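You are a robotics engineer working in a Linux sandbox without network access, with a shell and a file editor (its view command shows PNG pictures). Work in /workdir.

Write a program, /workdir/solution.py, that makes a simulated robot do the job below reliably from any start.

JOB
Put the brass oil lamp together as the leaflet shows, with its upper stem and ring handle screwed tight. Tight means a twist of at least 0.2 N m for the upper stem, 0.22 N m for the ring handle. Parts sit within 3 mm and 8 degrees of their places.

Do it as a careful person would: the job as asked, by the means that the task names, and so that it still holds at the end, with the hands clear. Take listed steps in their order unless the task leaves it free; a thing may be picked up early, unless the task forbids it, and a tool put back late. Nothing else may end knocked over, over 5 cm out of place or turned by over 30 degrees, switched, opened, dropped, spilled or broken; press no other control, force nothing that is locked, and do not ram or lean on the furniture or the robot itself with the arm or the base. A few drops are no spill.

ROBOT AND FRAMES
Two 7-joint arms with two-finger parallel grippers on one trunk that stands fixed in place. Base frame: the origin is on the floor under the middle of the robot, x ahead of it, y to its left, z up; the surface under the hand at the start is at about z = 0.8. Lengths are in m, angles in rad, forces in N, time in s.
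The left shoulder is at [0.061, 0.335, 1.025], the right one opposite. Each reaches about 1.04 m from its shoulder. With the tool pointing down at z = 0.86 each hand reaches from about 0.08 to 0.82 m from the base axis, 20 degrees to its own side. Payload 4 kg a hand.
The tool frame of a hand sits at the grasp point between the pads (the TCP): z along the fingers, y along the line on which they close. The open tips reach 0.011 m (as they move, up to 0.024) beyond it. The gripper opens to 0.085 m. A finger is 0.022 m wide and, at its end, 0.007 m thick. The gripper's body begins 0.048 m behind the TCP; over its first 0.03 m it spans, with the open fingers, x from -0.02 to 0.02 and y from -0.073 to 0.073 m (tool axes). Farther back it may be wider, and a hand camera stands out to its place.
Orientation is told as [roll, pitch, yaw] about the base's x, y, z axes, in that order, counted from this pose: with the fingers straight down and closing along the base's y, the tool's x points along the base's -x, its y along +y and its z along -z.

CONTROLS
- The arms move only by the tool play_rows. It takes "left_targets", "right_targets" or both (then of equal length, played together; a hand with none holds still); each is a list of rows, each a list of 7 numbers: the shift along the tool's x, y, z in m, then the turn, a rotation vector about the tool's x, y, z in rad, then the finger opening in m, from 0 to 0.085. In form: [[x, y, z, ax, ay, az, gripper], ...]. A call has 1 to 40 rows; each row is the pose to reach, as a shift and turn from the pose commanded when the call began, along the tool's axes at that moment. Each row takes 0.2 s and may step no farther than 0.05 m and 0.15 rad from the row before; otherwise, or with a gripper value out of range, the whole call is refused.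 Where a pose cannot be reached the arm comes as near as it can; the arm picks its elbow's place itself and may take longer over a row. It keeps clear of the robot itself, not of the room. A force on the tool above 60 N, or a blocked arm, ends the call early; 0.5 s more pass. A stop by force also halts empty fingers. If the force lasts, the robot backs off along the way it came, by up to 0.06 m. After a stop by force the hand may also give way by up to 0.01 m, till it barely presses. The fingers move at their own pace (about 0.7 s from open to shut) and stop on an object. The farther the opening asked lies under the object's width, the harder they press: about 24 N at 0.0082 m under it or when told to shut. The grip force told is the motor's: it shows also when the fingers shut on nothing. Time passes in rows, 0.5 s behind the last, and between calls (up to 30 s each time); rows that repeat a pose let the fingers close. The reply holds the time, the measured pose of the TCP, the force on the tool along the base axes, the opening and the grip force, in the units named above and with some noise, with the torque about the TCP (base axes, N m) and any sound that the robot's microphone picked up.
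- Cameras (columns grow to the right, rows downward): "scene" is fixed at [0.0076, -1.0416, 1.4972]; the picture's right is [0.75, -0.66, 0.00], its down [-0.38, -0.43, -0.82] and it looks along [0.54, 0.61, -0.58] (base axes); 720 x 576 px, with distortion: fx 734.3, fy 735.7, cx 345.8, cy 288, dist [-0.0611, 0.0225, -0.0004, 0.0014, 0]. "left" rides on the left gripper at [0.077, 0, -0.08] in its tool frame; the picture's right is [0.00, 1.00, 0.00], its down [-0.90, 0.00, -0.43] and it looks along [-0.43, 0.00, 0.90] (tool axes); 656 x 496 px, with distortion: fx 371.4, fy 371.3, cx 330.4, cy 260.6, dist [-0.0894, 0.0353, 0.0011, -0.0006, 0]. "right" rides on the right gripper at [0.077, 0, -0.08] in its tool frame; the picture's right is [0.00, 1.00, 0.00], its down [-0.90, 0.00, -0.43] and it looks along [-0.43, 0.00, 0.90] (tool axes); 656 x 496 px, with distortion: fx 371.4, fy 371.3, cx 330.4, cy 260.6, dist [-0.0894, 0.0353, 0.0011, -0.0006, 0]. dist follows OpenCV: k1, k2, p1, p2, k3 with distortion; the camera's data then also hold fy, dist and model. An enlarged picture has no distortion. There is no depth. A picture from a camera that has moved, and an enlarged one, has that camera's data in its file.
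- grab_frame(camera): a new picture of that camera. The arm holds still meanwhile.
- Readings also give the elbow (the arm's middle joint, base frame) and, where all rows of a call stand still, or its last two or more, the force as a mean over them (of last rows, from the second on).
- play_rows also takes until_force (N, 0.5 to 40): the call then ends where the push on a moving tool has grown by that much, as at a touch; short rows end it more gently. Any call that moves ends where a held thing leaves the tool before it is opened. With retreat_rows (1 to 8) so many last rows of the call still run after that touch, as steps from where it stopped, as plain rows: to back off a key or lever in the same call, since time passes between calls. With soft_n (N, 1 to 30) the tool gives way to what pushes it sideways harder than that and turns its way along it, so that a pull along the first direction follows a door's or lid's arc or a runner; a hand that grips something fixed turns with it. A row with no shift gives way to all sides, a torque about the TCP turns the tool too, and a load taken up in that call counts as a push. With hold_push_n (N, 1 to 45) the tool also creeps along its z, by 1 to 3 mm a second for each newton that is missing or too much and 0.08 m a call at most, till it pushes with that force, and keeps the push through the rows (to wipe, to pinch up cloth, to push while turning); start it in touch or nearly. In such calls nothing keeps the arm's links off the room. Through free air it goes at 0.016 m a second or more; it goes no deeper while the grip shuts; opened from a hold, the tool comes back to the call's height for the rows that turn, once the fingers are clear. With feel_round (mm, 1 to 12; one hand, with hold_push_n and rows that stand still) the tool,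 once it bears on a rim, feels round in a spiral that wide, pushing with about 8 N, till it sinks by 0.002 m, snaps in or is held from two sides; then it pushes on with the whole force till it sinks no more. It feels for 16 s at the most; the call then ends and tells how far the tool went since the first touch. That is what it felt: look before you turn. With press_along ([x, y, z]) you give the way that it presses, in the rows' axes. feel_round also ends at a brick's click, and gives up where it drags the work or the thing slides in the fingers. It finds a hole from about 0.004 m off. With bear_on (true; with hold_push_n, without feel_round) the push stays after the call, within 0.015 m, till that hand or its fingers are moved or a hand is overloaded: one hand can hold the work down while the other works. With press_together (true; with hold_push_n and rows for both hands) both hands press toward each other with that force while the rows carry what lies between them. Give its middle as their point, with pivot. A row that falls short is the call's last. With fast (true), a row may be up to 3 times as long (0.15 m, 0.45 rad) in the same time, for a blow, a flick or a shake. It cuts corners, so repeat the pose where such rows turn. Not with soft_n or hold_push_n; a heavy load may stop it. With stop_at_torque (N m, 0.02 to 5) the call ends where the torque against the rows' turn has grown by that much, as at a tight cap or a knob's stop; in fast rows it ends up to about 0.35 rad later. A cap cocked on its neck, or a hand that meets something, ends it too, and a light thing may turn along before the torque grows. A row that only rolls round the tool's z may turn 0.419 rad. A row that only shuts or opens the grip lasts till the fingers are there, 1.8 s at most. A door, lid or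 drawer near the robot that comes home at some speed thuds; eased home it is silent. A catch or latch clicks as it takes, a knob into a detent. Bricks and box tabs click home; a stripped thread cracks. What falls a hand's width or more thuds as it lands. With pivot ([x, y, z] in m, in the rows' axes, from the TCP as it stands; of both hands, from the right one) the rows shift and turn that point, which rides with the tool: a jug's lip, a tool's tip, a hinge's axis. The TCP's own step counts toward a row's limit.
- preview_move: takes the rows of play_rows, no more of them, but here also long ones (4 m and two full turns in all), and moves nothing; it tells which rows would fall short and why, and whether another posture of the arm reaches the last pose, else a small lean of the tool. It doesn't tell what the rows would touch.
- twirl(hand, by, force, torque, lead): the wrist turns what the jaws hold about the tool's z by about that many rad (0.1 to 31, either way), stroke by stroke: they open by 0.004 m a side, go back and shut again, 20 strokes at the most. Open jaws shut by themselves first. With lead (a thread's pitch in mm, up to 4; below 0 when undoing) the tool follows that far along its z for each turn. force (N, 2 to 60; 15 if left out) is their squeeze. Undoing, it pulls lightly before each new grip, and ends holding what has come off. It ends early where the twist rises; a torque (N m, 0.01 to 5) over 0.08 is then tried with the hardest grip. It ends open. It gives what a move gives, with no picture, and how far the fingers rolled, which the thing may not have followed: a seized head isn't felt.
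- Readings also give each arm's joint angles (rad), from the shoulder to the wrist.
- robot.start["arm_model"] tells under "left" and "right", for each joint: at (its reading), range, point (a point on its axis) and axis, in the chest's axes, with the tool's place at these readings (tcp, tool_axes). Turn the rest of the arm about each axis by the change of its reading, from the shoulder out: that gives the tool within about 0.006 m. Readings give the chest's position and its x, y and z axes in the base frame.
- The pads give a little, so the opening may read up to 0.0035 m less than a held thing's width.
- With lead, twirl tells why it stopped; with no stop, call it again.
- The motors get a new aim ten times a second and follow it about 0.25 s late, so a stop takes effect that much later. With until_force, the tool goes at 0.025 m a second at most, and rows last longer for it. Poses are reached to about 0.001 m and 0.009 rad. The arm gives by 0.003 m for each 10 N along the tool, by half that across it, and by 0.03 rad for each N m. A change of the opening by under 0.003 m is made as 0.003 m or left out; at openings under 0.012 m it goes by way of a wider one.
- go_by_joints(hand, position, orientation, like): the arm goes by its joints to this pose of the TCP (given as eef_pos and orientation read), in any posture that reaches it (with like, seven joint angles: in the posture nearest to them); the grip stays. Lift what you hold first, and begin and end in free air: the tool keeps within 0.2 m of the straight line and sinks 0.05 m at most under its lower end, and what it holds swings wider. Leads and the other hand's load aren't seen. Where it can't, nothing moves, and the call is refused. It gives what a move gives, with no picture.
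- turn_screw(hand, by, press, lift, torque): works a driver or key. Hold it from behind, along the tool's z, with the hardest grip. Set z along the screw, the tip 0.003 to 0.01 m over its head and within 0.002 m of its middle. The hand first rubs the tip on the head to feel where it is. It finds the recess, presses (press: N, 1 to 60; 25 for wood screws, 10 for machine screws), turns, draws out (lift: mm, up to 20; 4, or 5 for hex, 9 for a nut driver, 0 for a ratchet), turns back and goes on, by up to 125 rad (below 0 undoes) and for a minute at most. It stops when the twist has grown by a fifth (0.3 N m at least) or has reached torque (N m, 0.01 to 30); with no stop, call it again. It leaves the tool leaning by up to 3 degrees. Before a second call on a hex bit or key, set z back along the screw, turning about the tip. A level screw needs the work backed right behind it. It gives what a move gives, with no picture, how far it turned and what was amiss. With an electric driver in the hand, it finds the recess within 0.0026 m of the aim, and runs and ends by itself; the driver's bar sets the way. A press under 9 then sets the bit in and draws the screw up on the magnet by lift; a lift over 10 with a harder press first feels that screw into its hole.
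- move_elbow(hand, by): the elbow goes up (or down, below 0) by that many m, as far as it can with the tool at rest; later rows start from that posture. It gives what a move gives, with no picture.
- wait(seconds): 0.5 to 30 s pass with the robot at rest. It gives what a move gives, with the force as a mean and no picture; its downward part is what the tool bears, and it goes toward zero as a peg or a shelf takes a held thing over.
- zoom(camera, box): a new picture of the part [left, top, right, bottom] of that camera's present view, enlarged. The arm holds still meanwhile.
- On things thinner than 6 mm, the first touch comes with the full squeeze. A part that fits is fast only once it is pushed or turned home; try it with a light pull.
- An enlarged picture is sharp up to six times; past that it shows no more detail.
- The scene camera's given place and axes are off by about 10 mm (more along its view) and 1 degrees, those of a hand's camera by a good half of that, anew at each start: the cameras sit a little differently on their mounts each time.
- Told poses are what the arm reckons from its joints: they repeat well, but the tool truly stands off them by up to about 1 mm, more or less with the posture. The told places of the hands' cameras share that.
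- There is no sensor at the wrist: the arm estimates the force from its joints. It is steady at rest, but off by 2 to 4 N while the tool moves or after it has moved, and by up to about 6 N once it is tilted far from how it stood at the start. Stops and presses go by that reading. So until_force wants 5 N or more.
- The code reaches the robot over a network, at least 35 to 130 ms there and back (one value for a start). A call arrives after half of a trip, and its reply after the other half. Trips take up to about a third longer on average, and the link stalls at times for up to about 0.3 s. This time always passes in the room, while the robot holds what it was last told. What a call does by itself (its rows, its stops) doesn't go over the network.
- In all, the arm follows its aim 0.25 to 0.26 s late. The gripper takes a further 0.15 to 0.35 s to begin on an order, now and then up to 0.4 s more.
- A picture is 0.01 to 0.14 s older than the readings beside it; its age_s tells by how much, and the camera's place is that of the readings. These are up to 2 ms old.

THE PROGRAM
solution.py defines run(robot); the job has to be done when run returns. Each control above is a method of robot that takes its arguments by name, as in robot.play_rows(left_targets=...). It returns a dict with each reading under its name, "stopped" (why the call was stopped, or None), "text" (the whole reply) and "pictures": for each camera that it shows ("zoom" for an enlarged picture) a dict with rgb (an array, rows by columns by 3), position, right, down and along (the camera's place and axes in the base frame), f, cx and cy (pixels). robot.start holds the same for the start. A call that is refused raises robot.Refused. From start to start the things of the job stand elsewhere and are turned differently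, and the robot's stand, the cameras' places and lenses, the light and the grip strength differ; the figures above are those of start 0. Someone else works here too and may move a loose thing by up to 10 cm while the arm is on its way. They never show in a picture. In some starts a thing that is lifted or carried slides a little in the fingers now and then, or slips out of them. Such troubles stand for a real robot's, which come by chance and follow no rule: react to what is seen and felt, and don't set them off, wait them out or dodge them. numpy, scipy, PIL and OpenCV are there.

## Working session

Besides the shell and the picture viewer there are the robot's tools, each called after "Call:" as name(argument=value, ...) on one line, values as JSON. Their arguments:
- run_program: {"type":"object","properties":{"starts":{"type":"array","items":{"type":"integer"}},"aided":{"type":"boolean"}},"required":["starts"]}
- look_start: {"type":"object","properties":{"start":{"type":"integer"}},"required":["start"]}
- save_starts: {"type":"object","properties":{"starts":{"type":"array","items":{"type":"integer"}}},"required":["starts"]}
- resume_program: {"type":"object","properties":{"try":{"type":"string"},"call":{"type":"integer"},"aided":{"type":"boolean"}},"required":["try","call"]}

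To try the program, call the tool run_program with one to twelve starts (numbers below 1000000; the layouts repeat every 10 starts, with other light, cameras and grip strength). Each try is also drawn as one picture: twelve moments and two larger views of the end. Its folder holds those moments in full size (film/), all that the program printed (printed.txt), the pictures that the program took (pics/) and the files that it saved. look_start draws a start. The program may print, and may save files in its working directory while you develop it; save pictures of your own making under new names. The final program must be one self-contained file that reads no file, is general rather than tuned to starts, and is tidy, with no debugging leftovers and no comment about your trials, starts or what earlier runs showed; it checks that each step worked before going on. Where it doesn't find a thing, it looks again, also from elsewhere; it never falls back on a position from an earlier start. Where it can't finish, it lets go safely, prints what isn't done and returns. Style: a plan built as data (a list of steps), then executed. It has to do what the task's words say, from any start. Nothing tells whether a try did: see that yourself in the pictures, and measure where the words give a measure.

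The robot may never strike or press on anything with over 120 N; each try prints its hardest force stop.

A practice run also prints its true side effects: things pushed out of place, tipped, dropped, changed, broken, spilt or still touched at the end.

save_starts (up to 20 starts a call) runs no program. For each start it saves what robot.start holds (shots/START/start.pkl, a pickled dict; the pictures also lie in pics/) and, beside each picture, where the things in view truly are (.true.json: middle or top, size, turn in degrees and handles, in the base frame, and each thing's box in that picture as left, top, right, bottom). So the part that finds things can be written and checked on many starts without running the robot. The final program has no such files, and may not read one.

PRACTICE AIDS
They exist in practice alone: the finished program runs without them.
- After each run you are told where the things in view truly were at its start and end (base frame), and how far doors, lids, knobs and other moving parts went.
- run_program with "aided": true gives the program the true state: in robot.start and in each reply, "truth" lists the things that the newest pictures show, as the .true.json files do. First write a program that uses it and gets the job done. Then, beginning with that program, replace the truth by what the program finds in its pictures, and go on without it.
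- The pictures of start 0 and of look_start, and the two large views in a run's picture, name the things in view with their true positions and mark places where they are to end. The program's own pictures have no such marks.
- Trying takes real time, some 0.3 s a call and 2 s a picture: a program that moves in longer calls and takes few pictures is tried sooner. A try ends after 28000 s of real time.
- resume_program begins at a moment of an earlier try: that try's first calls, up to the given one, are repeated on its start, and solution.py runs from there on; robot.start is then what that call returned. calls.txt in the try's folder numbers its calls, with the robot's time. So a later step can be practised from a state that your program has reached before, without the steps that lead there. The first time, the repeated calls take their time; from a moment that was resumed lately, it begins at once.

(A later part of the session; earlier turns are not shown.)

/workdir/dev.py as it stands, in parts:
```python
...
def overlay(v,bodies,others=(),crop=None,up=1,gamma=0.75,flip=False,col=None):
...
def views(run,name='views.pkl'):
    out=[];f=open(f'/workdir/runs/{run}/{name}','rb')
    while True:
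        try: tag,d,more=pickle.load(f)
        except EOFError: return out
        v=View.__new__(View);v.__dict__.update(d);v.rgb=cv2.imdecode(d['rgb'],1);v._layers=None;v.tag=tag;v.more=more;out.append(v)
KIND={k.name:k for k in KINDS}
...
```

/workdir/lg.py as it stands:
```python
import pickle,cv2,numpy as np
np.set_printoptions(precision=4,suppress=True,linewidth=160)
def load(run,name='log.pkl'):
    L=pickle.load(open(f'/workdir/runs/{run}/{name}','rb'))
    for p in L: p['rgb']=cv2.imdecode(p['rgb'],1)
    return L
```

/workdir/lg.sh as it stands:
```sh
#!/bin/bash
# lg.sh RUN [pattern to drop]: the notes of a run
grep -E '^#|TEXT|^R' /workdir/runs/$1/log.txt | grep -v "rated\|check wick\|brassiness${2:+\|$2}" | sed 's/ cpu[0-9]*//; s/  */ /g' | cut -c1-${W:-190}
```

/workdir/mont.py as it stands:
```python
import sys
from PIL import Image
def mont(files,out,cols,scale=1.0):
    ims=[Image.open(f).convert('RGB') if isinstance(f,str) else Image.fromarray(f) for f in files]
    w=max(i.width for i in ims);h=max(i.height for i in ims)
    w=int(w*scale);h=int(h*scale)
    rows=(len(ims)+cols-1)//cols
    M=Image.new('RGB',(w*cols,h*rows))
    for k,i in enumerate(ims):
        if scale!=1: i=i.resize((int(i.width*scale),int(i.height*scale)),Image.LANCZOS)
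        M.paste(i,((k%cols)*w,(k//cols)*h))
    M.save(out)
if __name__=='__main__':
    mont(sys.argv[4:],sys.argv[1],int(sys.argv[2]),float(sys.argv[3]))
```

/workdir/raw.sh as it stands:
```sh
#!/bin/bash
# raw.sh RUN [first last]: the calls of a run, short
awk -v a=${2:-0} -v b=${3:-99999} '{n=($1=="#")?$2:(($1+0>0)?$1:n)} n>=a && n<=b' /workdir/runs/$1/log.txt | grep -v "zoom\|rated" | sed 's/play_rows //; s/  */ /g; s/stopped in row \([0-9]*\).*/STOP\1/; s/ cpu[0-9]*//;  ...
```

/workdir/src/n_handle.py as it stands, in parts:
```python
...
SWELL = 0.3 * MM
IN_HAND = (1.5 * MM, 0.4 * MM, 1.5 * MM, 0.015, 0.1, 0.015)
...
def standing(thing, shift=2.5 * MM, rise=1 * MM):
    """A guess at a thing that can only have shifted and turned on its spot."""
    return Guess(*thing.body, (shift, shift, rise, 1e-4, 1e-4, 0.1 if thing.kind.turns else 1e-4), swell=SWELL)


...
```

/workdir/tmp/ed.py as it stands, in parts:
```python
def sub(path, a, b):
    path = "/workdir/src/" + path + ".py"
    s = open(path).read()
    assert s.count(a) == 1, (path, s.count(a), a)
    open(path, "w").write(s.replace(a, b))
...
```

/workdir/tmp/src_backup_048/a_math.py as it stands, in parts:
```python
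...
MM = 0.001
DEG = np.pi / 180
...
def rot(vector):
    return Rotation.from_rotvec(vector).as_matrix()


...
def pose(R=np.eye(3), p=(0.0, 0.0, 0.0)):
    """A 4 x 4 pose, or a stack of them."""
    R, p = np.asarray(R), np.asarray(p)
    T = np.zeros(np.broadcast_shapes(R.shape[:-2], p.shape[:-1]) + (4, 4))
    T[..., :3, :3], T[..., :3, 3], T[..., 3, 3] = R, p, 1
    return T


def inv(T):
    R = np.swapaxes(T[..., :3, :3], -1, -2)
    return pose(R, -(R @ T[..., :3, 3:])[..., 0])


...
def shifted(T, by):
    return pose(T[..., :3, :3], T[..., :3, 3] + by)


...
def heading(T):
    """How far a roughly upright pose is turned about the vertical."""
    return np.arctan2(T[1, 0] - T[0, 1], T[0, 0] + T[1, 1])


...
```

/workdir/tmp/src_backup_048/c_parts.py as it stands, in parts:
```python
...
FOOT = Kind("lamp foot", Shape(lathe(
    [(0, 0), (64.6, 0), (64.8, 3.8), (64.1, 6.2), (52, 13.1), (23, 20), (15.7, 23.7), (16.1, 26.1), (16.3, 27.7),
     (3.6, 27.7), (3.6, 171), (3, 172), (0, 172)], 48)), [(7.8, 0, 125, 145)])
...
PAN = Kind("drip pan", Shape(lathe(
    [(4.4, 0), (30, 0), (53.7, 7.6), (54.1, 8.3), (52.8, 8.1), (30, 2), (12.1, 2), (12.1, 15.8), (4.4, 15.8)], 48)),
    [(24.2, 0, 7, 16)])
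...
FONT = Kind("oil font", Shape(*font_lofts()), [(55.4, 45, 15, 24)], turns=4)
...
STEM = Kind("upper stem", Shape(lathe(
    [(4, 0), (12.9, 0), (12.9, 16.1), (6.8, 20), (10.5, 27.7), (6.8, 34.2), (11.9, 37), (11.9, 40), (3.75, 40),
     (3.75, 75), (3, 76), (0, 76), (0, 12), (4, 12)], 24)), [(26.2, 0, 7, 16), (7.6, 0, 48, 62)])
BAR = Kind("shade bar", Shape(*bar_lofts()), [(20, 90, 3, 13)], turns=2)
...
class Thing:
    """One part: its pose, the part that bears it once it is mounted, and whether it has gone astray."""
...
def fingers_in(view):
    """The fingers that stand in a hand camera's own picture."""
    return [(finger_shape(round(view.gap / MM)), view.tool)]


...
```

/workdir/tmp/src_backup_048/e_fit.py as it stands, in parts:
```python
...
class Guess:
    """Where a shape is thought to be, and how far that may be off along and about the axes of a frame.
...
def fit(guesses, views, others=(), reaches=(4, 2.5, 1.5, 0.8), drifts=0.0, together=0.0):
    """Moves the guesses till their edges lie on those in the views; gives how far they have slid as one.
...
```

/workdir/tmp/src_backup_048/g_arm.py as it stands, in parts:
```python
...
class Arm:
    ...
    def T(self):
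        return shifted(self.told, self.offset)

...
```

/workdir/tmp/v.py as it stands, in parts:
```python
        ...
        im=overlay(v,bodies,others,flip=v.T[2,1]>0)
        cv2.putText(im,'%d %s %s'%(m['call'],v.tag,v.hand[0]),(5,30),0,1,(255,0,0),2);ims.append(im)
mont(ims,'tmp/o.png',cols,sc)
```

View /workdir/tmp/o.png

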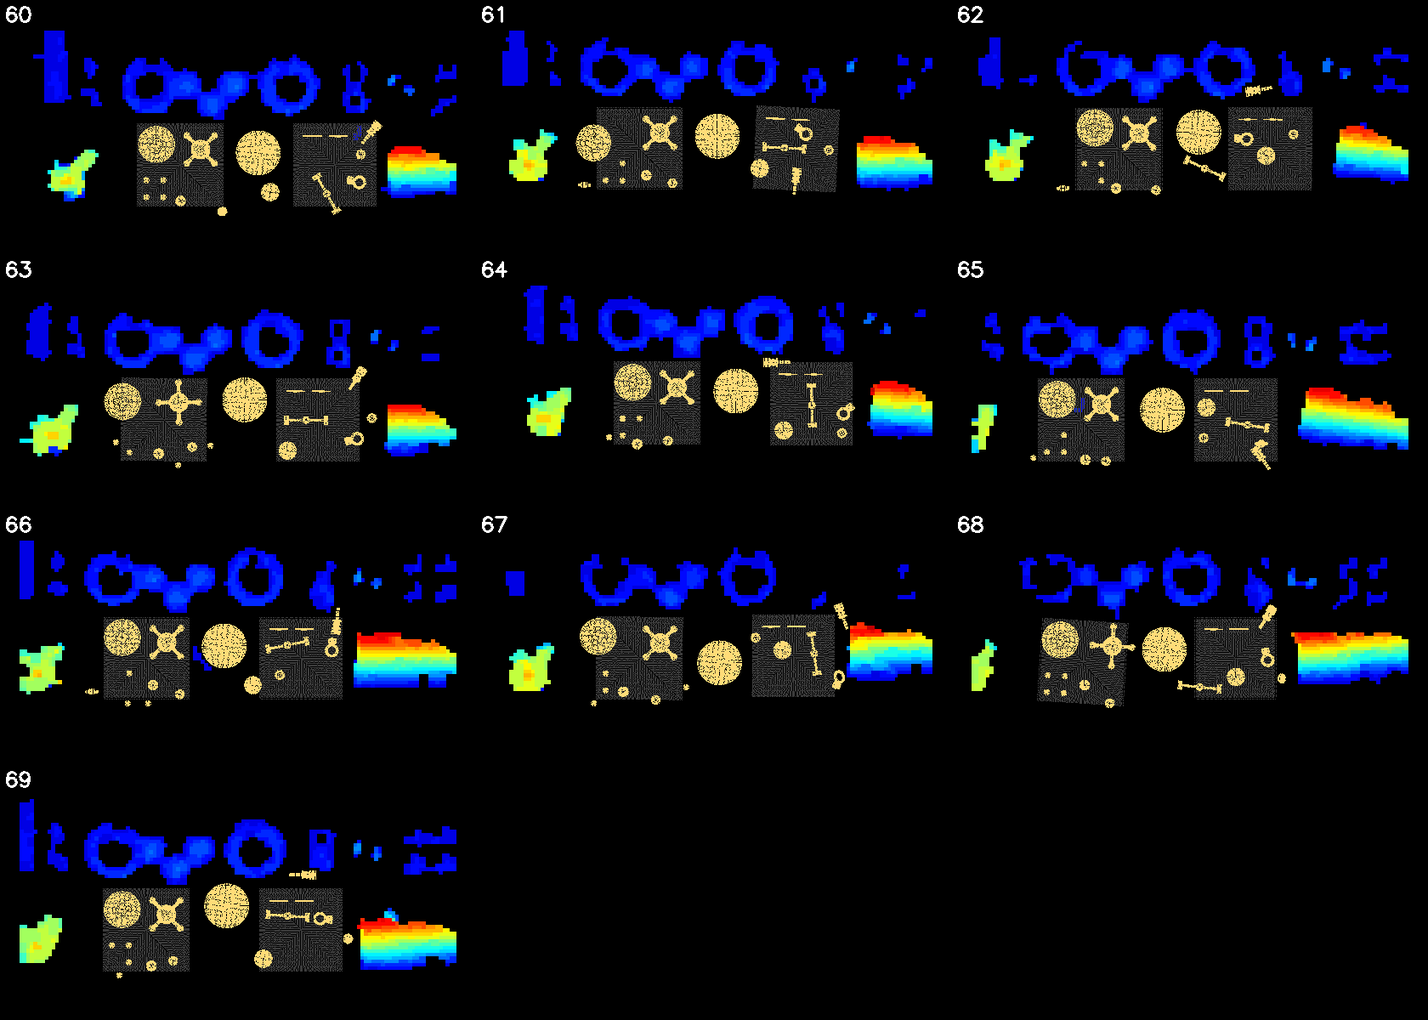

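```bash
cd /workdir && W=150 ./raw.sh 048_start64 374 430 | grep "until_force\|entry\|over\|sight f"; W=150 ./raw.sh 048_start64 452 478 | grep "until_force\|entry\|over\|sight f"; O=1 python3 -m tmp.v 048_start64 sight 380 392 4 0.55
```

```text
# 380 sight font lid [0.74 0.75] [ 0.42 1.48 -0.6 ] [-1.23 -0.13 0.38] lamp [0.4 0.23] [40. 53.] [-0.61 -0.28 0.06] 0.00
# 383 sight font lid [0.77 0.77] [-0.41 0.31 0.91] [0.56 0.01 0.12] lamp [0.3 0.33] [55. 34.] [ 0.15 -0.24 -0.05] 0.00
# 385 over [0.26 0.96 0.7 ]
386 t608 r n13 [-0.54 0.99 12.69 0.04 0.01 0.12 0. ] {'until_force': 6} -> [ 604.4 -87.4 1008.6] F [-0.7 0.3 -0.5] M [ 0.12 -0.09 0.05] gap 19.1/24 ST
# 386 entry True [ 0.06 -0.14 0.2 ]
# 391 sight font lid [0.85 0.89] [-0.35 0.34 0.15] [ 0.4 0.32 -0.02] lamp [0.38 0.67] [31. 82.] [1.04 0.2 0.02] 0.00
# 393 over [ 0.26 -0.2 -0.06]
394 t615 r n12 [-0.14 -0.2 11.94 -0.01 0.09 0.13 0. ] {'until_force': 6} -> [ 605.3 -85.9 1008.6] F [-0.4 0.3 1.4] M [0.11 0.14 0.13] gap 19.1/24 STOP
# 394 entry True [0.26 0.2 0.04]
# 399 sight font lid [0.82 0.84] [ 0.05 -0.06 0.26] [ 0.11 -0.05 -0.01] lamp [0.45 0.73] [43. 49.] [-0.1 0.54 0. ] 0.00
# 401 over [-0.5 0. 1.07]
402 t623 r n14 [ 0.54 0.2 13.07 -0.12 0.08 0.02 0. ] {'until_force': 6} -> [ 605.1 -87.1 1008.4] F [0.1 0.1 0.9] M [0.07 0.24 0.23] gap 19.1/24 STOP11
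# 402 entry True [-0.5 0.2 -0.43]
# 407 sight font lid [0.82 0.83] [ 0.41 0.37 -0.64] [-0.24 0. 0.04] lamp [0.42 0.7 ] [41. 49.] [ 0.26 -0.18 0.01] 0.00
# 409 over [ 0.29 -0.19 -0.01]
410 t631 r n12 [-0.18 -0.2 12. 0.13 0.08 0.09 0. ] {'until_force': 6} -> [ 606.2 -85.1 1008.4] F [0.4 0.7 0.7] M [-0.03 0.05 0.19] gap 19.1/24 STOP9
# 410 entry True [ 0.09 -0.09 0.19]
# 415 sight font lid [0.82 0.84] [-0.05 -0.16 0.42] [ 0.26 0.05 -0.01] lamp [0.4 0.77] [43. 46.] [-0.05 0.12 -0.02] 0.00
# 417 over [ 0.17 -0.29 0.29]
418 t638 r n13 [-0.02 -0.27 12.29 -0.07 0.09 0.1 0. ] {'until_force': 6} -> [ 603.8 -86.7 1012.2] F [0. 1.4 2.7] M [-0.1 0.19 0.14] gap 19.1/24 STOP6
# 418 entry True [ 0.07 -0.29 3.59]
# 423 sight font lid [0.76 0.75] [-0.06 0.14 2.73] [-0.23 0.59 -0.01] lamp [0.38 0.66] [40. 46.] [0.26 0.1 0.02] -0.00
# 426 sight font lid [0.81 0.77] [-0.35 0.03 0.52] [ 0.03 -0.13 -0.03] lamp [0.35 0.67] [40. 46.] [-0.33 -0.29 -0.04] -0.00
# 428 over [-0.55 0.21 -0.14]
429 t646 r n12 [ 0.7 0.41 11.85 0.07 0.43 0.02 0. ] {'until_force': 6} -> [ 606.9 -86.5 1012.4] F [0.8 0.7 0.5] M [0.05 0.34 0.11] gap 19.1/24 STOP9
# 429 entry True [-0.25 0.51 0.56]
# 454 sight font lid [0.69 0.74] [0.46 0.99 0.78] [-1.21 0.41 -0.25] lamp [0.18 0.7 ] [50. 56.] [ 0.54 -0.1 0.02] 0.00
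# 456 over [-0.03 0.27 0. ]
457 t697 r n12 [-6.88 0.54 9.82 -0.28 0.1 -0.09 0. ] {'until_force': 6} -> [ 602.9 -90.5 1011.7] F [ 0. -0.7 0.1] M [0. 0.15 0.01] gap 19.1/23 STOP9
# 457 entry True [ 0.17 -0.13 0.5 ]
# 462 sight font lid [0.71 0.75] [-0.37 0.48 0.59] [ 0.03 -0.02 0.51] lamp [0.16 0.69] [49. 54.] [-0.09 -0.14 0.04] 0.00
# 464 over [-0.37 0.08 -0.15]
465 t705 r n12 [-6.55 0.41 9.88 0.26 -0.28 -0.25 0. ] {'until_force': 6} -> [ 602. -89.4 1012. ] F [-1.3 -1. 1. ] M [0.09 0.35 0.07] gap 19.1/23 STOP1
# 465 entry True [0.23 0.18 0.05]
# 470 sight font lid [0.7 0.74] [-0.15 0.23 0.06] [ 0.08 -0.09 0.31] lamp [0.18 0.57] [52. 60.] [ 0.07 -0.18 -0.08] 0.00
# 472 over [-0.09 0.18 0.59]
473 t713 r n13 [-7.19 0.28 10.34 0.28 -0.01 0.04 0. ] {'until_force': 6} -> [ 603. -91.5 1004.4] F [ 1.5 -2.7 0.9] M [-0.14 0.06 0.21] gap 19.1/24 
# 473 entry False [ 0.51 -0.32 -7.61]
474 t715 r n8 [-13.13 -0.35 18.15 0.27 -0.47 -0.19 0. ] {'until_force': 10} -> [603. -92.1 982.1] F [ 1.7 -3.9 1.7] M [-0.05 -0.03 0.31] gap 19.1/24 
```

View /workdir/tmp/o.png

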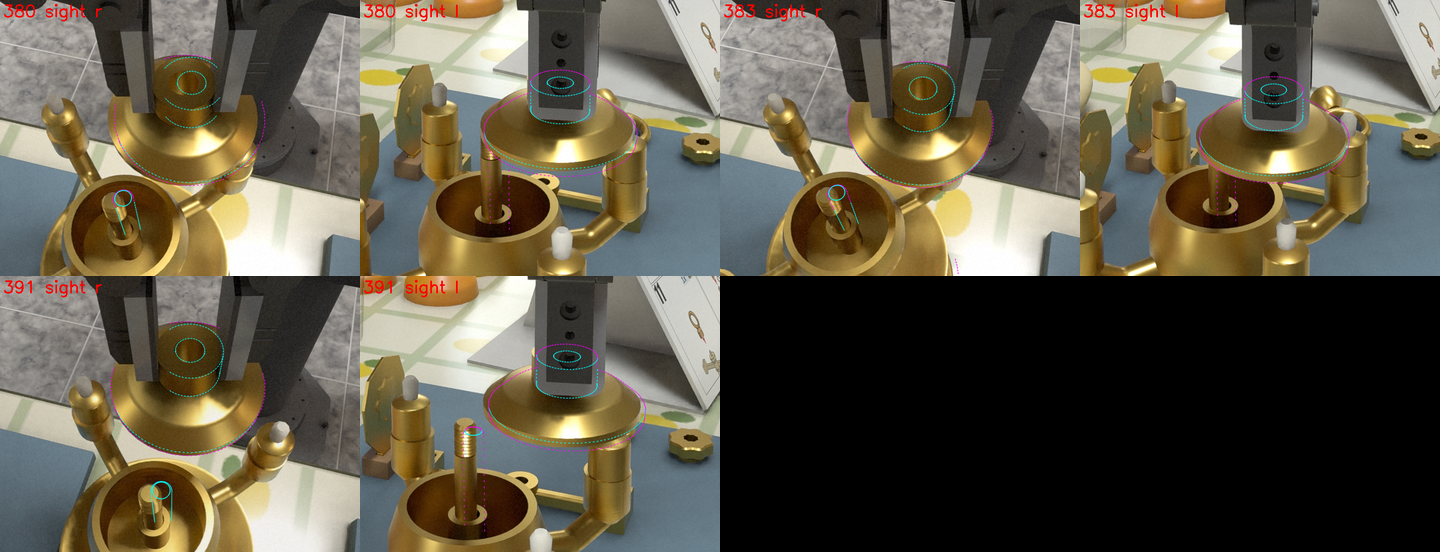

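```bash
cd /workdir && ./lg.sh 048_start64 | awk '$2>=150 && $2<=380' | grep "slid \|sight\|check lamp\|check oil\|CHECKP\|shoved" | cut -c1-170; cat src/e_fit.py
```

```text
# 167 slid [ 2.49 -0.45 0. ]
# 167 check lamp foot [0.84 0.89] [569. 382.] [ 0.06 -0.01 0.1 ] [ 0. -0. 0.]
# 167 CHECKPOINT s0
# 183 sight baluster [0.79 0.33] [ 0.15 0.39 -0.07] [-0.08 0.07 0.33] lamp [0.91 0.13] [172. 64.] [-0.97 0.87 0.12] 0.00
# 193 slid [-1.84 1. 0. ]
# 193 check lamp foot [0.91 0.81] [273. 272.] [-0.06 0.04 0.45] [0. 0. 0.]
# 193 CHECKPOINT s1
# 211 sight drip pan [0.84 0.63] [-0.62 0.56 1.26] [-0.38 -0.64 0.44] lamp [0.77 0.63] [ 55. 112.] [ 1.03 -0.74 0.25] -0.00
# 220 slid [-1.07 0.93 -0. ]
# 220 check lamp foot [0.67 0.62] [156. 296.] [-0.01 0.03 -0.14] [ 0. 0. -0.]
# 220 CHECKPOINT s2
# 234 sight brass bead [0.81 0.46] [-0.16 0.35 0.18] [-0.4 -1.85 -0. ] lamp [0.54 0.81] [27. 66.] [ 0.44 -0.07 0.05] 0.00
# 243 slid [-0.59 -0.12 0. ]
# 243 check lamp foot [0.65 0.74] [25. 87.] [-0. -0.02 0.01] [0. 0. 0.]
# 243 CHECKPOINT s3
# 257 sight oil font [0.63 0.59] [-0.88 -0.08 -0.09] [-0.36 0.29 0.09] lamp [0.55 0.96] [ 29. 108.] [ 0.73 -0.62 -0.28] 0.00
# 266 slid [-0.93 0.76 -0. ]
# 266 check lamp foot [0.62 0.74] [ 25. 207.] [0.03 0.06 0.06] [0. 0. 0.]
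# 266 check oil font [0.7 0.58] [853. 760.] [-0.08 -0.1 -0.33] [-0. -0. -0.08]
# 266 CHECKPOINT s4
# 281 sight wick holder [0.82 0.86] [-0.27 0.09 0.2 ] [0.27 0.34 0.04] lamp [0.78 0.82] [188. 251.] [ 0.78 -0.9 -0.32] 0.11
# 290 slid [-1.36 0.54 0. ]
# 290 check oil font [0.79 0.78] [134. 282.] [-0.02 -0.01 0.22] [-0. 0. 0.11]
# 290 CHECKPOINT s5
# 306 sight wick holder [0.82 0.82] [-0.17 0.11 0.48] [-0.22 0.47 -0.1 ] lamp [0.72 0.74] [355. 371.] [ 2.03 -0.18 -0.29] -0.03
# 315 slid [-1.12 0.48 0. ]
# 315 check oil font [0.67 0.55] [495. 687.] [-0.02 -0. 0.12] [-0. -0. -0.29]
# 315 CHECKPOINT s6
# 330 sight wick holder [0.55 0.56] [-0.42 0.07 -0.77] [0.26 2.85 0.09] lamp [0.61 0.71] [326. 534.] [ 0.84 -0.79 0.23] 0.14
# 339 slid [-1.16 0.5 -0. ]
# 339 check oil font [0.62 0.57] [482. 636.] [-0.03 -0.03 0.1 ] [-0. -0. -0.14]
# 339 CHECKPOINT s7
# 354 sight wick holder [0.88 0.8 ] [-0.95 0.06 0.85] [ 0.4 -0.4 0.12] lamp [0.58 0.86] [446. 168.] [ 0.97 -0.35 -0.26] 0.00
# 363 slid [-1.03 1.02 -0. ]
# 363 check oil font [0.66 0.58] [751. 602.] [ 0. 0.03 -0.13] [0. 0. 0.41]
# 363 CHECKPOINT s8
# 380 poor sight [0.66 0.7 ] [0.39 0.22]
# 380 sight font lid [0.74 0.75] [ 0.42 1.48 -0.6 ] [-1.23 -0.13 0.38] lamp [0.4 0.23] [40. 53.] [-0.61 -0.28 0.06] 0.00

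# ---------------------------------------------------------------- fitting shapes to pictures

def first_hit(view, uv, bodies):
    """The depth at which the rays through these pixels first meet a (shape, pose) of the list."""
    depth = np.full(len(uv), np.inf)
    if not len(uv):
        return depth
    rays, low, high = view.rays(uv), uv.min(0), uv.max(0)
    for shape, T in bodies:
        C = inv(view.T) @ T
        x = apply(C, shape.middle)
        if x[2] > 2 * shape.radius:
            centre, reach = (view.K @ x)[:2] / x[2], 1.6 * view.K[0, 0] * shape.radius / (x[2] - shape.radius)
            if (centre + reach < low).any() or (centre - reach > high).any():
                continue
        normals = shape.normals @ C[:3, :3].T
        offset = (normals * apply(C, shape.faces[:, 0])).sum(1)
        faces = apply(C, shape.faces[offset < 0].reshape(-1, 3)).reshape(-1, 4, 3)
        normals, offset = normals[offset < 0], offset[offset < 0]
        walls = np.cross(faces, np.roll(faces, -1, 1)).astype(np.float32)
        flat = rays.astype(np.float32)
        within = flat @ walls[:, 0].T <= 0
        for k in (1, 2, 3):
            within &= flat @ walls[:, k].T <= 0
        ray, face = np.nonzero(within)
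        np.minimum.at(depth, ray, offset[face] / np.minimum((rays[ray] * normals[face]).sum(1), -1e-9))
    return depth


def visible_edges(view, shape, T, others, most=260):
    """Points on the outline and sharp edges of a shape that a view shows.

    Gives their places, outward directions in the picture, the lengths they stand for and
    whether each lies on the outline against the background.
    """
    sight = unit(shape.edge_at - apply(inv(T), view.eye))
    facing = (shape.edge_normals * sight[:, None]).sum(2)
    contour = facing[:, 0] * facing[:, 1] < 0
    k = np.nonzero(contour | (shape.edge_sharp & (facing.max(1) < 0)))[0]
    k = k[view.inside(view.project(apply(T, shape.edge_at[k]))[0], 4)]
    share = max(1.0, len(k) / (2 * most))
    k = k[(np.arange(int(len(k) / share)) * share).astype(int)]
    at = apply(T, shape.edge_at[k])
    across = np.cross(shape.edge_along[k], sight[k])
    length = shape.edge_length[k] * np.linalg.norm(across, axis=1) * share
    across = unit(across) * np.where((across * shape.edge_normals[k].sum(1)).sum(1) < 0, -1, 1)[:, None]
    uv, depth = view.project(at)
    tangent = unit(view.project(at + MM * shape.edge_along[k] @ T[:3, :3].T)[0] - uv)
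    normal = tangent[:, ::-1] * (1, -1)
    normal *= np.where((normal * (view.project(at + MM * across @ T[:3, :3].T)[0] - uv)).sum(1) < 0, -1, 1)[:, None]
    pixel = (view.K[0, 0] / depth)[:, None]
    own = first_hit(view, uv + normal * pixel * 0.15 * MM, [(shape, T)])
    keep = own > depth - 0.8 * MM
    outline = contour[k] & np.isinf(own)
    if others and keep.any():
        beside = np.concatenate([(uv + normal * pixel * side * MM)[keep] for side in (-0.7, 0.7)])
        keep[keep] = first_hit(view, beside, others).reshape(2, -1).min(0) > depth[keep] - 1 * MM
    return at[keep], normal[keep], length[keep], outline[keep]


def find_edges(view, at, normal, outline, reach):
    """How far along its normal (m) the picture shows each edge point, and how clearly."""
    uv, depth = view.project(at)
    pixel = view.K[0, 0] / depth
    step = np.maximum(reach * pixel / 12, 0.5)
    index = np.arange(-16, 17)
    line = uv[:, None] + normal[:, None] * (step[:, None] * index)[..., None]
    aside = (normal[:, ::-1] * (1, -1) * np.clip(0.3 * MM * pixel, 0.7, 2.5)[:, None])[:, None]
    profile = sum(cv2.remap(view.layers, (line + side * aside).astype(np.float32), None, cv2.INTER_LINEAR,
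                            borderMode=cv2.BORDER_REPLICATE) for side in (-1, 0, 1)) / 3
    wide = (step < 0.8)[:, None, None]
    slope = np.where(wide, profile[:, 6:-2] - profile[:, 2:-6], profile[:, 5:-3] - profile[:, 3:-5])
    contrast = np.sqrt((slope[..., :3] ** 2) @ np.float32([1, 3, 3]))
    total = np.cumsum(profile[..., 3], 1) - profile[..., 3] / 2
    drop = (2 * total[:, 4:-4] - total[:, :-8] - total[:, 8:]) / 4
    strength = contrast / (contrast + 0.35) * np.where(outline[:, None], 0.45 + 0.9 * np.maximum(drop, -0.3), 0.6)
    offset = index[4:-4] * (step / pixel)[:, None]
    best = (strength * np.exp(-0.5 * (offset / reach) ** 2))[:, 1:-1].argmax(1) + 1
    rows = np.arange(len(at))
    for _ in range(2):
        best = np.clip(best + contrast[rows[:, None], best[:, None] + (-1, 0, 1)].argmax(1) - 1, 1, 23)
    a, b, c = (contrast[rows, best + d] for d in (-1, 0, 1))
    fine = np.clip((a - c) / np.minimum(2 * (a - 2 * b + c), -1e-6), -0.5, 0.5)
    return offset[rows, best] + fine * step / pixel, strength[rows, best]


@dataclass
class Guess:
    """Where a shape is thought to be, and how far that may be off along and about the axes of a frame.

    swell: by how much the true outline may be fuller or leaner than the shape's.
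    A fit moves it, and notes for each view how long its visible edges are and how much of them the picture bears out.
    """
    shape: Shape
    T: np.ndarray
    slack: tuple
    frame: np.ndarray = None
    swell: float = 0.0
    shown: np.ndarray = None
    borne: np.ndarray = None

    @property
    def support(self):
        return self.borne.sum() / max(self.shown.sum(), 1e-9)

    @property
    def clear(self):
        """Whether the pictures together, or one of them alone, bear the guess out."""
        return (self.borne.sum() > 0.4 * self.shown.sum() + 2 * MM) or (self.borne > 0.45 * self.shown + 5 * MM).any()


def fit(guesses, views, others=(), reaches=(4, 2.5, 1.5, 0.8), drifts=0.0, together=0.0):
    """Moves the guesses till their edges lie on those in the views; gives how far they have slid as one.

    drifts tells how far each camera may be off, together how far that slide may be.
    """
    frames = [pose(p=apply(guess.T, guess.shape.middle)) if guess.frame is None else guess.frame for guess in guesses]
    starts = [guess.T for guess in guesses]
    drifts = np.r_[np.repeat(np.broadcast_to(drifts, len(views)), 3), together, together, 0]
    prior = np.maximum(np.r_[np.ravel([(*guess.slack, guess.swell) for guess in guesses]), drifts], 1e-6) ** -2
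    state = np.zeros(len(prior))
    own, offsets = state[:7 * len(guesses)].reshape(-1, 7), state[7 * len(guesses):].reshape(-1, 3)
    for reach in reaches:
        found = [np.empty((0, 5 + len(state)))]
        for (n, guess), (k, view) in itertools.product(enumerate(guesses), enumerate(views)):
            about = [*others, *((other.shape, other.T) for other in guesses if other is not guess)]
            about = [(shape, shifted(T, offsets[k])) for shape, T in about] + fingers_in(view)
            at, normal, length, outline = visible_edges(view, guess.shape, shifted(guess.T, offsets[k]), about)
            if len(at) >= 3:
                uv, depth = view.project(at)
                push = np.c_[normal, -(normal * view.rays(uv)[:, :2]).sum(1)] @ view.T[:3, :3].T
                local, J = push @ frames[n][:3, :3], np.zeros((len(at), len(state)))
                J[:, 7 * n:7 * n + 7] = np.c_[local, np.cross(apply(inv(frames[n]), at) - own[n, :3], local), outline]
                J[:, own.size + 3 * k:own.size + 3 * k + 3] = J[:, -3:] = push
                found.append(np.c_[(*find_edges(view, at, normal, outline, reach * MM), length * np.where(outline, 1.0, 0.6),
                                    depth / view.K[0, 0], np.full(len(at), n * len(views) + k), J)])
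        (gap, strength, length, size, pair), J = np.concatenate(found)[:, :5].T, np.concatenate(found)[:, 5:]
        sharp, move = np.maximum(0.15 * MM, 0.45 * size), np.zeros(len(state))
        for tolerance in (0.6, 0.4, 0.25, 0.2, 0.2):
            scale = np.maximum(sharp, tolerance * reach * MM)
            w = np.maximum(strength, 0) * length / (3 * MM) / (scale ** 2 + (gap - J @ move) ** 2) ** 2 * scale ** 2
            move = np.linalg.solve(J.T @ (J * w[:, None]) + np.diag(prior), J.T @ (w * gap) - prior * state)
        offsets += move[own.size:].reshape(-1, 3)
        close = np.exp(-0.5 * ((gap - J @ move) / (2 * sharp)) ** 2) * ramp(strength, 0.05, 0.25)
        shown, borne = (np.bincount(pair.astype(int), length * share, len(guesses) * len(views)).reshape(len(guesses), -1)
                        for share in (1.0, close))
        for n, (guess, step) in enumerate(zip(guesses, move[:own.size].reshape(-1, 7))):
            own[n, :6] = np.r_[own[n, :3] + step[:3], rotvec(rot(step[3:6]) @ rot(own[n, 3:6]))]
            guess.T = shifted(frames[n] @ pose(rot(own[n, 3:6]), own[n, :3]) @ inv(frames[n]) @ starts[n], offsets[-1])
            guess.shown, guess.borne = shown[n], borne[n]
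    return offsets[-1]
```

```bash
cd /workdir && cat > tmp/t54.py <<'E'
from dev import *
ims=[]
for v in views('048_start64'):
    m=v.more
    if v.tag=='sight' and m['call'] in (354,380,391):
        lamp=[(KIND[m['host']].shape,m['H'])]+[(KIND[n].shape,T) for n,T in m['others'] if np.linalg.norm((T-m['H'])[:2,3])<0.07]
        print(m['call'],m['host'],m['H'][:3,3]*1000,[(n,(T[:3,3]*1000).round(1)) for n,T in m['others'] if n in('oil font','lamp foot','drip pan')])
        im=overlay(v,lamp,[(KIND[m['kind']].shape,m['T'])],flip=v.T[2,1]>0)
        cv2.putText(im,'%d %s %s'%(m['call'],v.tag,v.hand[0]),(5,30),0,1,(255,0,0),2);ims.append(im)
mont(ims,'tmp/o.png',3,.7)
E
python3 -m tmp.t54
```

```text
354 oil font [606.8568 -88.8335 900.3699] [('drip pan', array([607. , -88.7, 866.6])), ('lamp foot', array([607. , -88.7, 800.6]))]
354 oil font [606.8568 -88.8335 900.3699] [('drip pan', array([607. , -88.7, 866.6])), ('lamp foot', array([607. , -88.7, 800.6]))]
380 lamp foot [606.9403 -88.0094 800.6497] [('drip pan', array([606.9, -88. , 866.6])), ('oil font', array([606.8, -88.1, 900. ]))]
380 lamp foot [606.9403 -88.0094 800.6497] [('drip pan', array([606.9, -88. , 866.6])), ('oil font', array([606.8, -88.1, 900. ]))]
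391 lamp foot [606.9403 -88.0094 800.6497] [('drip pan', array([606.9, -88. , 866.6])), ('oil font', array([606.8, -88.1, 900. ]))]
391 lamp foot [606.9403 -88.0094 800.6497] [('drip pan', array([606.9, -88. , 866.6])), ('oil font', array([606.8, -88.1, 900. ]))]
```

View /workdir/tmp/o.png

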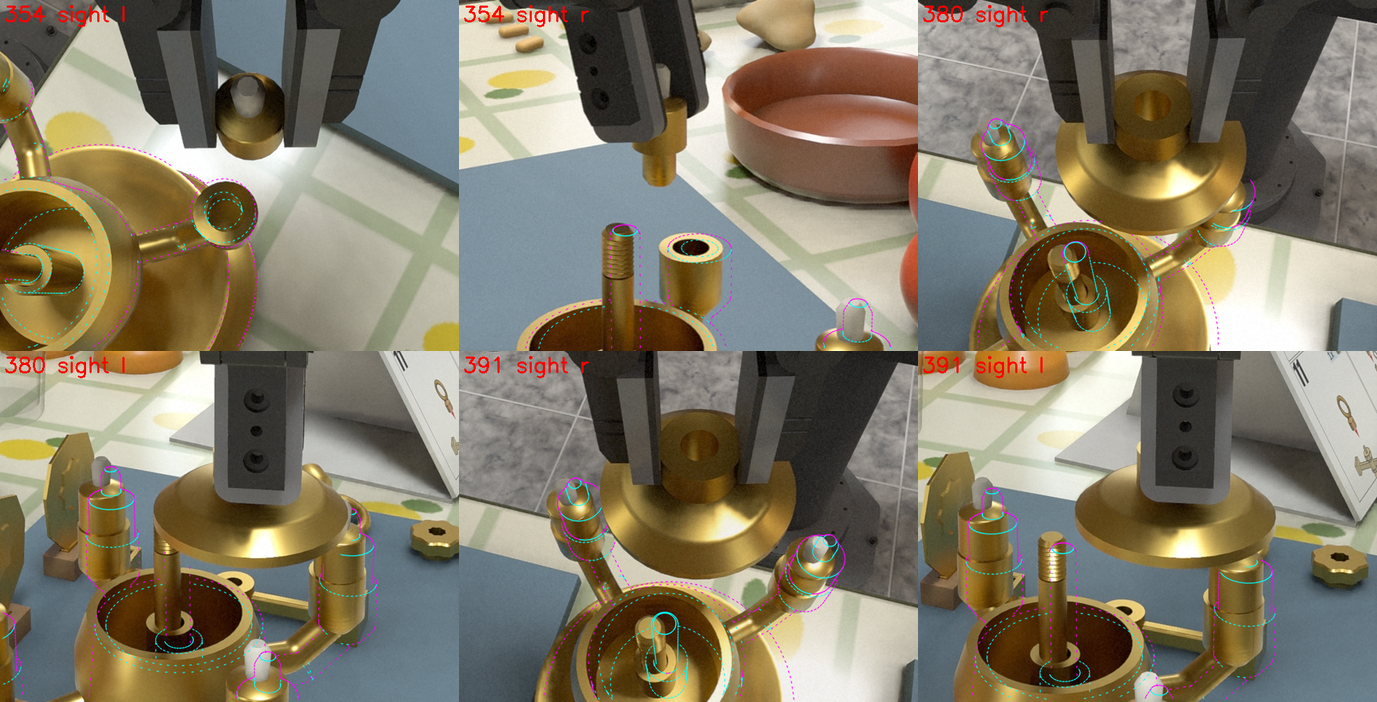

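```bash
cd /workdir && cat tmp/ed.py && cat > tmp/e60.py <<'E'
from tmp.ed import *
sub('e_fit','''    drifts tells how far each camera may be off, together how far that slide may be.
''','''    drifts tells how far each camera may be off, together how far that slide may be; a guess with a frame keeps out of it.
''')
sub('e_fit','''                J[:, own.size + 3 * k:own.size + 3 * k + 3] = J[:, -3:] = push
''','''                J[:, own.size + 3 * k:own.size + 3 * k + 3], J[:, -3:] = push, push * (guess.frame is None)
''')
sub('e_fit','''            guess.T = shifted(frames[n] @ pose(rot(own[n, 3:6]), own[n, :3]) @ inv(frames[n]) @ starts[n], offsets[-1])
''','''            change = frames[n] @ pose(rot(own[n, 3:6]), own[n, :3]) @ inv(frames[n])
            guess.T = shifted(change @ starts[n], offsets[-1] * (guess.frame is None))
''')
E
python3 -m tmp.e60; cat > tmp/t55.py <<'E'
"""old and new sight on the kept views"""
from dev import *
import dev
def run1(vs,new):
    m=vs[0].more; kind,host=KIND[m['kind']],Thing(KIND[m['host']],m['H'])
    rest=[Thing(KIND[n],T) for n,T in m['others']]
    foot=next(t for t in rest+[host] if t.kind is FOOT)
    mounted=[t for t in rest if np.linalg.norm((t.T-foot.T)[:2,3])<0.065 and (t.kind is FOOT or t.T[2,3]>0.825)]
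    held=Guess(kind.shape,m['T'],IN_HAND,m['tool'],SWELL)
    if not new:
        lamp=standing(host,1*MM,.7*MM)
        fit([held,lamp],vs,[t.body for t in rest]+fingers_in(vs[0]),(4,2.5,1.5,.8,.5),(0,1.5*MM))
    else:
        lamp=standing(host,.6*MM,.7*MM)
        g=[standing(t,.6*MM,.7*MM) for t in mounted if t.kind in (FOOT,PAN,FONT,STEM,BAR)]
        fit([held,lamp,*g],vs,[t.body for t in rest if t not in mounted or t.kind not in (FOOT,PAN,FONT,STEM,BAR)]+fingers_in(vs[0]),(5,3,1.5,.8,.5),(0,2*MM),2*MM)
    return held,lamp
for s in sys.argv[1:]:
    V=[v for v in views('048_start'+s) if v.tag=='sight']
    for vs in zip(V[::2],V[1::2]):
        m=vs[0].more;t0=time.time()
        (h0,l0),t1,(h1,l1)=run1(vs,0),time.time(),run1(vs,1)
        rel=lambda h,l:(h.T-l.T)[:2,3]*1000
        d=rel(h1,l1)-rel(h0,l0)
        print(s,m['call'],m['kind'][-7:],'held %.2f %.2f lamp %.2f %.2f'%(h0.support,h1.support,l0.support,l1.support),'d',d.round(1),'move',((l1.T-m['H'])[:3,3]*1000).round(1),'%.1f %.1fs'%(t1-t0,time.time()-t1),'<<<' if np.linalg.norm(d)>.5 else '')
E
(python3 -m tmp.t55 60 61 62 63 64 > tmp/a.txt &  python3 -m tmp.t55 65 66 67 68 69 > tmp/b.txt; wait); cat tmp/a.txt tmp/b.txt | grep "<<<"; cat tmp/a.txt tmp/b.txt | wc -l;  cat tmp/a.txt tmp/b.txt | awk '$(NF)!="<<<"' | sed 's/  */ /g' | awk '{for(i=1;i<=NF;i++) if($i=="held"){ if($(i+2)<0.5||$(i+5)<0.5) print}}'
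```

```text
def sub(path, a, b):
    path = "/workdir/src/" + path + ".py"
    s = open(path).read()
    assert s.count(a) == 1, (path, s.count(a), a)
    open(path, "w").write(s.replace(a, b))
def cut(path, first, upto, new):
    """replace from the text `first` up to (not including) `upto` (None = the end)"""
    path = "/workdir/src/" + path + ".py"
    s = open(path).read()
    assert s.count(first) == 1, (path, s.count(first), first)
    i = s.index(first); j = len(s) if upto is None else s.index(upto, i + 1)
    open(path, "w").write(s[:i] + new + s[j:])
60 479 aluster held 0.81 0.81 lamp 0.21 0.81 d [ 2.4 -4.8] move [-2.6  4.5  0.6] 1.0 1.0s <<<
60 564 il font held 0.62 0.62 lamp 0.80 0.84 d [0.2 0.5] move [-0.5 -0.9 -0. ] 1.6 2.0s <<<
61 267 rip pan held 0.66 0.66 lamp 0.80 0.79 d [0.3 0.6] move [ 0.2 -0.6  0.4] 1.3 0.4s <<<
61 290 ss bead held 0.81 0.80 lamp 0.85 0.88 d [0.3 0.6] move [-0.4 -0.6  0.3] 0.4 0.4s <<<
61 313 il font held 0.58 0.58 lamp 0.85 0.84 d [0.2 0.6] move [-0.2 -0.8  0.2] 0.6 0.7s <<<
62 410 ont lid held 0.74 0.70 lamp 0.68 0.75 d [-0.3  2.2] move [ 2.4 -1.8 -0. ] 0.4 0.9s <<<
64 234 ss bead held 0.67 0.80 lamp 0.73 0.78 d [-0.8  0.6] move [ 1.2 -0.7  0.1] 0.6 0.3s <<<
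64 380 ont lid held 0.68 0.60 lamp 0.29 0.69 d [-2.5  3.1] move [ 1.7 -3.3  0.1] 0.6 1.0s <<<
64 383 ont lid held 0.75 0.73 lamp 0.32 0.70 d [-2.2  3.7] move [ 1.9 -3.9 -0.1] 0.5 1.3s <<<
64 391 ont lid held 0.87 0.84 lamp 0.59 0.76 d [-1.2  3.7] move [ 2.  -3.5 -0.3] 1.0 4.0s <<<
64 399 ont lid held 0.83 0.80 lamp 0.59 0.68 d [-1.3  4.1] move [ 0.9 -3.6  0.1] 1.2 3.4s <<<
64 407 ont lid held 0.82 0.80 lamp 0.57 0.70 d [-1.3  4.1] move [ 1.3 -4.3  0.1] 0.3 0.6s <<<
64 415 ont lid held 0.83 0.79 lamp 0.59 0.68 d [-1.5  4.5] move [ 1.2 -4.4  0. ] 0.4 0.8s <<<
64 423 ont lid held 0.75 0.78 lamp 0.53 0.73 d [-1.3  4.3] move [ 0.7 -4.5  0. ] 0.3 0.9s <<<
64 426 ont lid held 0.80 0.78 lamp 0.52 0.65 d [-1.1  4.5] move [ 0.4 -4.8 -0.1] 0.4 1.0s <<<
64 454 ont lid held 0.54 0.54 lamp 0.47 0.78 d [-1.1  2.6] move [ 1.1 -2.6  0. ] 0.6 1.5s <<<
64 462 ont lid held 0.72 0.66 lamp 0.44 0.79 d [-0.6  2.9] move [ 0.5 -3.1 -0. ] 0.6 1.2s <<<
64 470 ont lid held 0.72 0.64 lamp 0.39 0.78 d [-0.5  2.7] move [ 0.4 -2.8 -0.2] 0.5 1.1s <<<
64 497 er stem held 0.34 0.63 lamp 0.62 0.60 d [ 1.3 -1.3] move [-2.1  1.2 -0.2] 0.5 0.9s <<<
64 648  collar held 0.45 0.49 lamp 0.46 0.76 d [ 1.5 -3.7] move [ 0.3  3.6 -0.1] 0.8 2.4s <<<
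64 677  handle held 0.46 0.51 lamp 0.59 0.76 d [ 1.3 -0.9] move [-0.7  1.7 -0. ] 0.9 2.3s <<<
64 785 p shade held 0.79 0.77 lamp 0.66 0.71 d [-1.   2.7] move [ 1.9 -2.6 -0.3] 0.7 1.8s <<<
64 788 p shade held 0.79 0.78 lamp 0.64 0.66 d [-0.9  2.8] move [ 1.8 -2.3 -0.5] 0.4 0.6s <<<
65 276 il font held 0.65 0.65 lamp 0.85 0.91 d [0.3 0.7] move [ 0.5 -0.5 -0.8] 1.6 1.6s <<<
67 757 er stem held 0.66 0.66 lamp 0.40 0.85 d [-0.4 -2. ] move [-0.7  2.3  0.4] 0.3 0.8s <<<
67 760 er stem held 0.67 0.66 lamp 0.69 0.88 d [-1. -2.] move [0.8 1.9 0.4] 0.4 0.6s <<<
67 768 er stem held 0.68 0.68 lamp 0.61 0.80 d [-0.9 -1.7] move [1.2 1.7 0.4] 0.4 0.6s <<<
67 776 er stem held 0.67 0.66 lamp 0.67 0.85 d [-0.9 -1.4] move [0.7 1.6 0.3] 0.5 0.5s <<<
67 784 er stem held 0.67 0.67 lamp 0.69 0.86 d [-0.5 -1.1] move [0.8 1.3 0.2] 0.4 0.7s <<<
68 232 ss bead held 0.83 0.82 lamp 0.85 0.88 d [0.2 0.6] move [ 0.1 -1.   0.1] 0.2 0.3s <<<
68 638  holder held 0.72 0.71 lamp 0.50 0.53 d [0.3 0.8] move [ 0.  -1.   0.4] 0.5 1.0s <<<
69 327 il font held 0.65 0.65 lamp 0.80 0.90 d [0.7 1.7] move [-1.2 -1.8 -0.9] 0.6 0.6s <<<
69 330 il font held 0.65 0.65 lamp 0.77 0.84 d [0.6 1.5] move [-0.8 -1.8 -0.9] 0.6 0.5s <<<
69 877 p shade held 0.77 0.77 lamp 0.66 0.70 d [ 0.6 -2. ] move [-2.   0.7 -0.1] 0.4 1.9s <<<
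158
60 946 handle held 0.48 0.49 lamp 0.68 0.67 d [-0. -0.] move [0. 0.2 0.3] 0.6 1.8s 
63 180 aluster held 0.18 0.17 lamp 0.43 0.43 d [-0. 0.1] move [ 0.1 1.1 -0. ] 0.3 0.3s 
64 628 collar held 0.34 0.38 lamp 0.64 0.69 d [-0.3 0. ] move [ 0.3 -1. -0.1] 0.4 3.9s 
```

```bash
cd /workdir && W=150 ./raw.sh 048_start64 785 795 | grep "^#\|TEXT" | grep -v check; W=150 ./raw.sh 048_start69 877 884 | grep "^#\|TEXT"| grep -v check;  W=150 ./raw.sh 048_start69 327 337 | grep "^#\|TEXT"| grep -v check; cat > tmp/t56.py <<'E'
import sys
args=sys.argv[1:];sys.argv=sys.argv[:1]
from tmp.t55 import *
ims=[]
for a in args:
    s,c=a.split('@')
    vs=[v for v in views('048_start'+s) if v.tag=='sight' and v.more['call']==int(c)]
    for new in (0,1):
        h,l=run1(vs,new)
        print(a,new,h.borne/h.shown,l.borne/l.shown,(h.T-vs[0].more['T'])[:3,3]*1000,(l.T-vs[0].more['H'])[:3,3]*1000,heading(l.T@inv(vs[0].more['H']))/DEG)
        for v in vs:
            im=overlay(v,[(h.shape,h.T),(l.shape,l.T)],flip=v.T[2,1]>0)
            cv2.putText(im,'%s %d %s'%(a,new,v.hand[0]),(5,30),0,1,(255,0,0),2);ims.append(im)
mont(ims,'tmp/o.png',4,.58)
E
python3 -m tmp.t56 64@788 69@877 69@330
```

```text
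# 785 sight lamp shade [0.38 0.88] [-2.86 0.21 -0.94] [-0.29 0.39 -0.35] lamp [0.48 0.8 ] [271. 378.] [-0.13 -0.52 0.4 ] 0.19
# 788 sight lamp shade [0.39 0.88] [0. 0.03 -0.18] [ 0. 0.07 -0.13] lamp [0.44 0.79] [274. 380.] [-0.03 0.02 0.22] -0.03
# 790 over [-0.08 0.13 1.45]
# 791 entry False [ 0.32 0.03 -8.45]
# 792 slide False [ 0.32 -0.17 2.35]
# 877 sight lamp shade [0.14 0.86] [-1.38 -0.01 -0.01] [-0.36 -0.13 -0.2 ] lamp [0.61 0.72] [277. 255.] [-0.69 -1.34 -0.14] 0.21
# 879 over [-0.06 0.5 0.24]
# 880 entry False [ 0.14 0. -7.76]
# 881 slide False [ 0.14 -0.2 2.44]
# 327 sight oil font [0.66 0.65] [-2.34 0.84 0.34] [0.1 2.68 0.22] lamp [0.59 0.85] [ 28. 113.] [-0.52 -0.16 0.06] 0.00
# 330 sight oil font [0.66 0.64] [ 0.24 0.11 -0.24] [ 0.03 0.05 -0.07] lamp [0.65 0.81] [ 29. 109.] [-0.19 -0.35 0.05] -0.00
# 332 over [0.47 0.08 0.01]
# 333 entry False [ 0.07 -0.42 -7.99]
# 334 slide False [-0.43 -0.12 2.51]
64@788 0 [0.3875 0.8846] [0.4376 0.7946] [ 0.0679 -0.0173  0.1772] [-0.0253  0.0227  0.2151] -0.0264862271220475
64@788 1 [0.4096 0.8841] [0.5411 0.7555] [0.9868 0.4145 0.6863] [ 1.7658 -2.3317 -0.5496] 0.05767969435555145
69@877 0 [0.1353 0.8567] [0.6132 0.721 ] [-0.7506 -1.0721 -0.8879] [-0.6898 -1.3446 -0.1429] 0.2050281163124066
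69@877 1 [0.1497 0.8486] [0.6647 0.7347] [-1.5293 -1.079  -1.7707] [-2.0458  0.654  -0.0892] 0.16134820849991865
69@330 0 [0.6644 0.6354] [0.6512 0.8057] [-0.0632 -0.1697  0.3291] [-0.192  -0.3505  0.0495] -4.5540935793357835e-07
69@330 1 [0.6694 0.6306] [0.6138 0.9095] [-0.0644 -0.1624  0.3546] [-0.7879 -1.7947 -0.8594] -1.2023551860429573e-06
```

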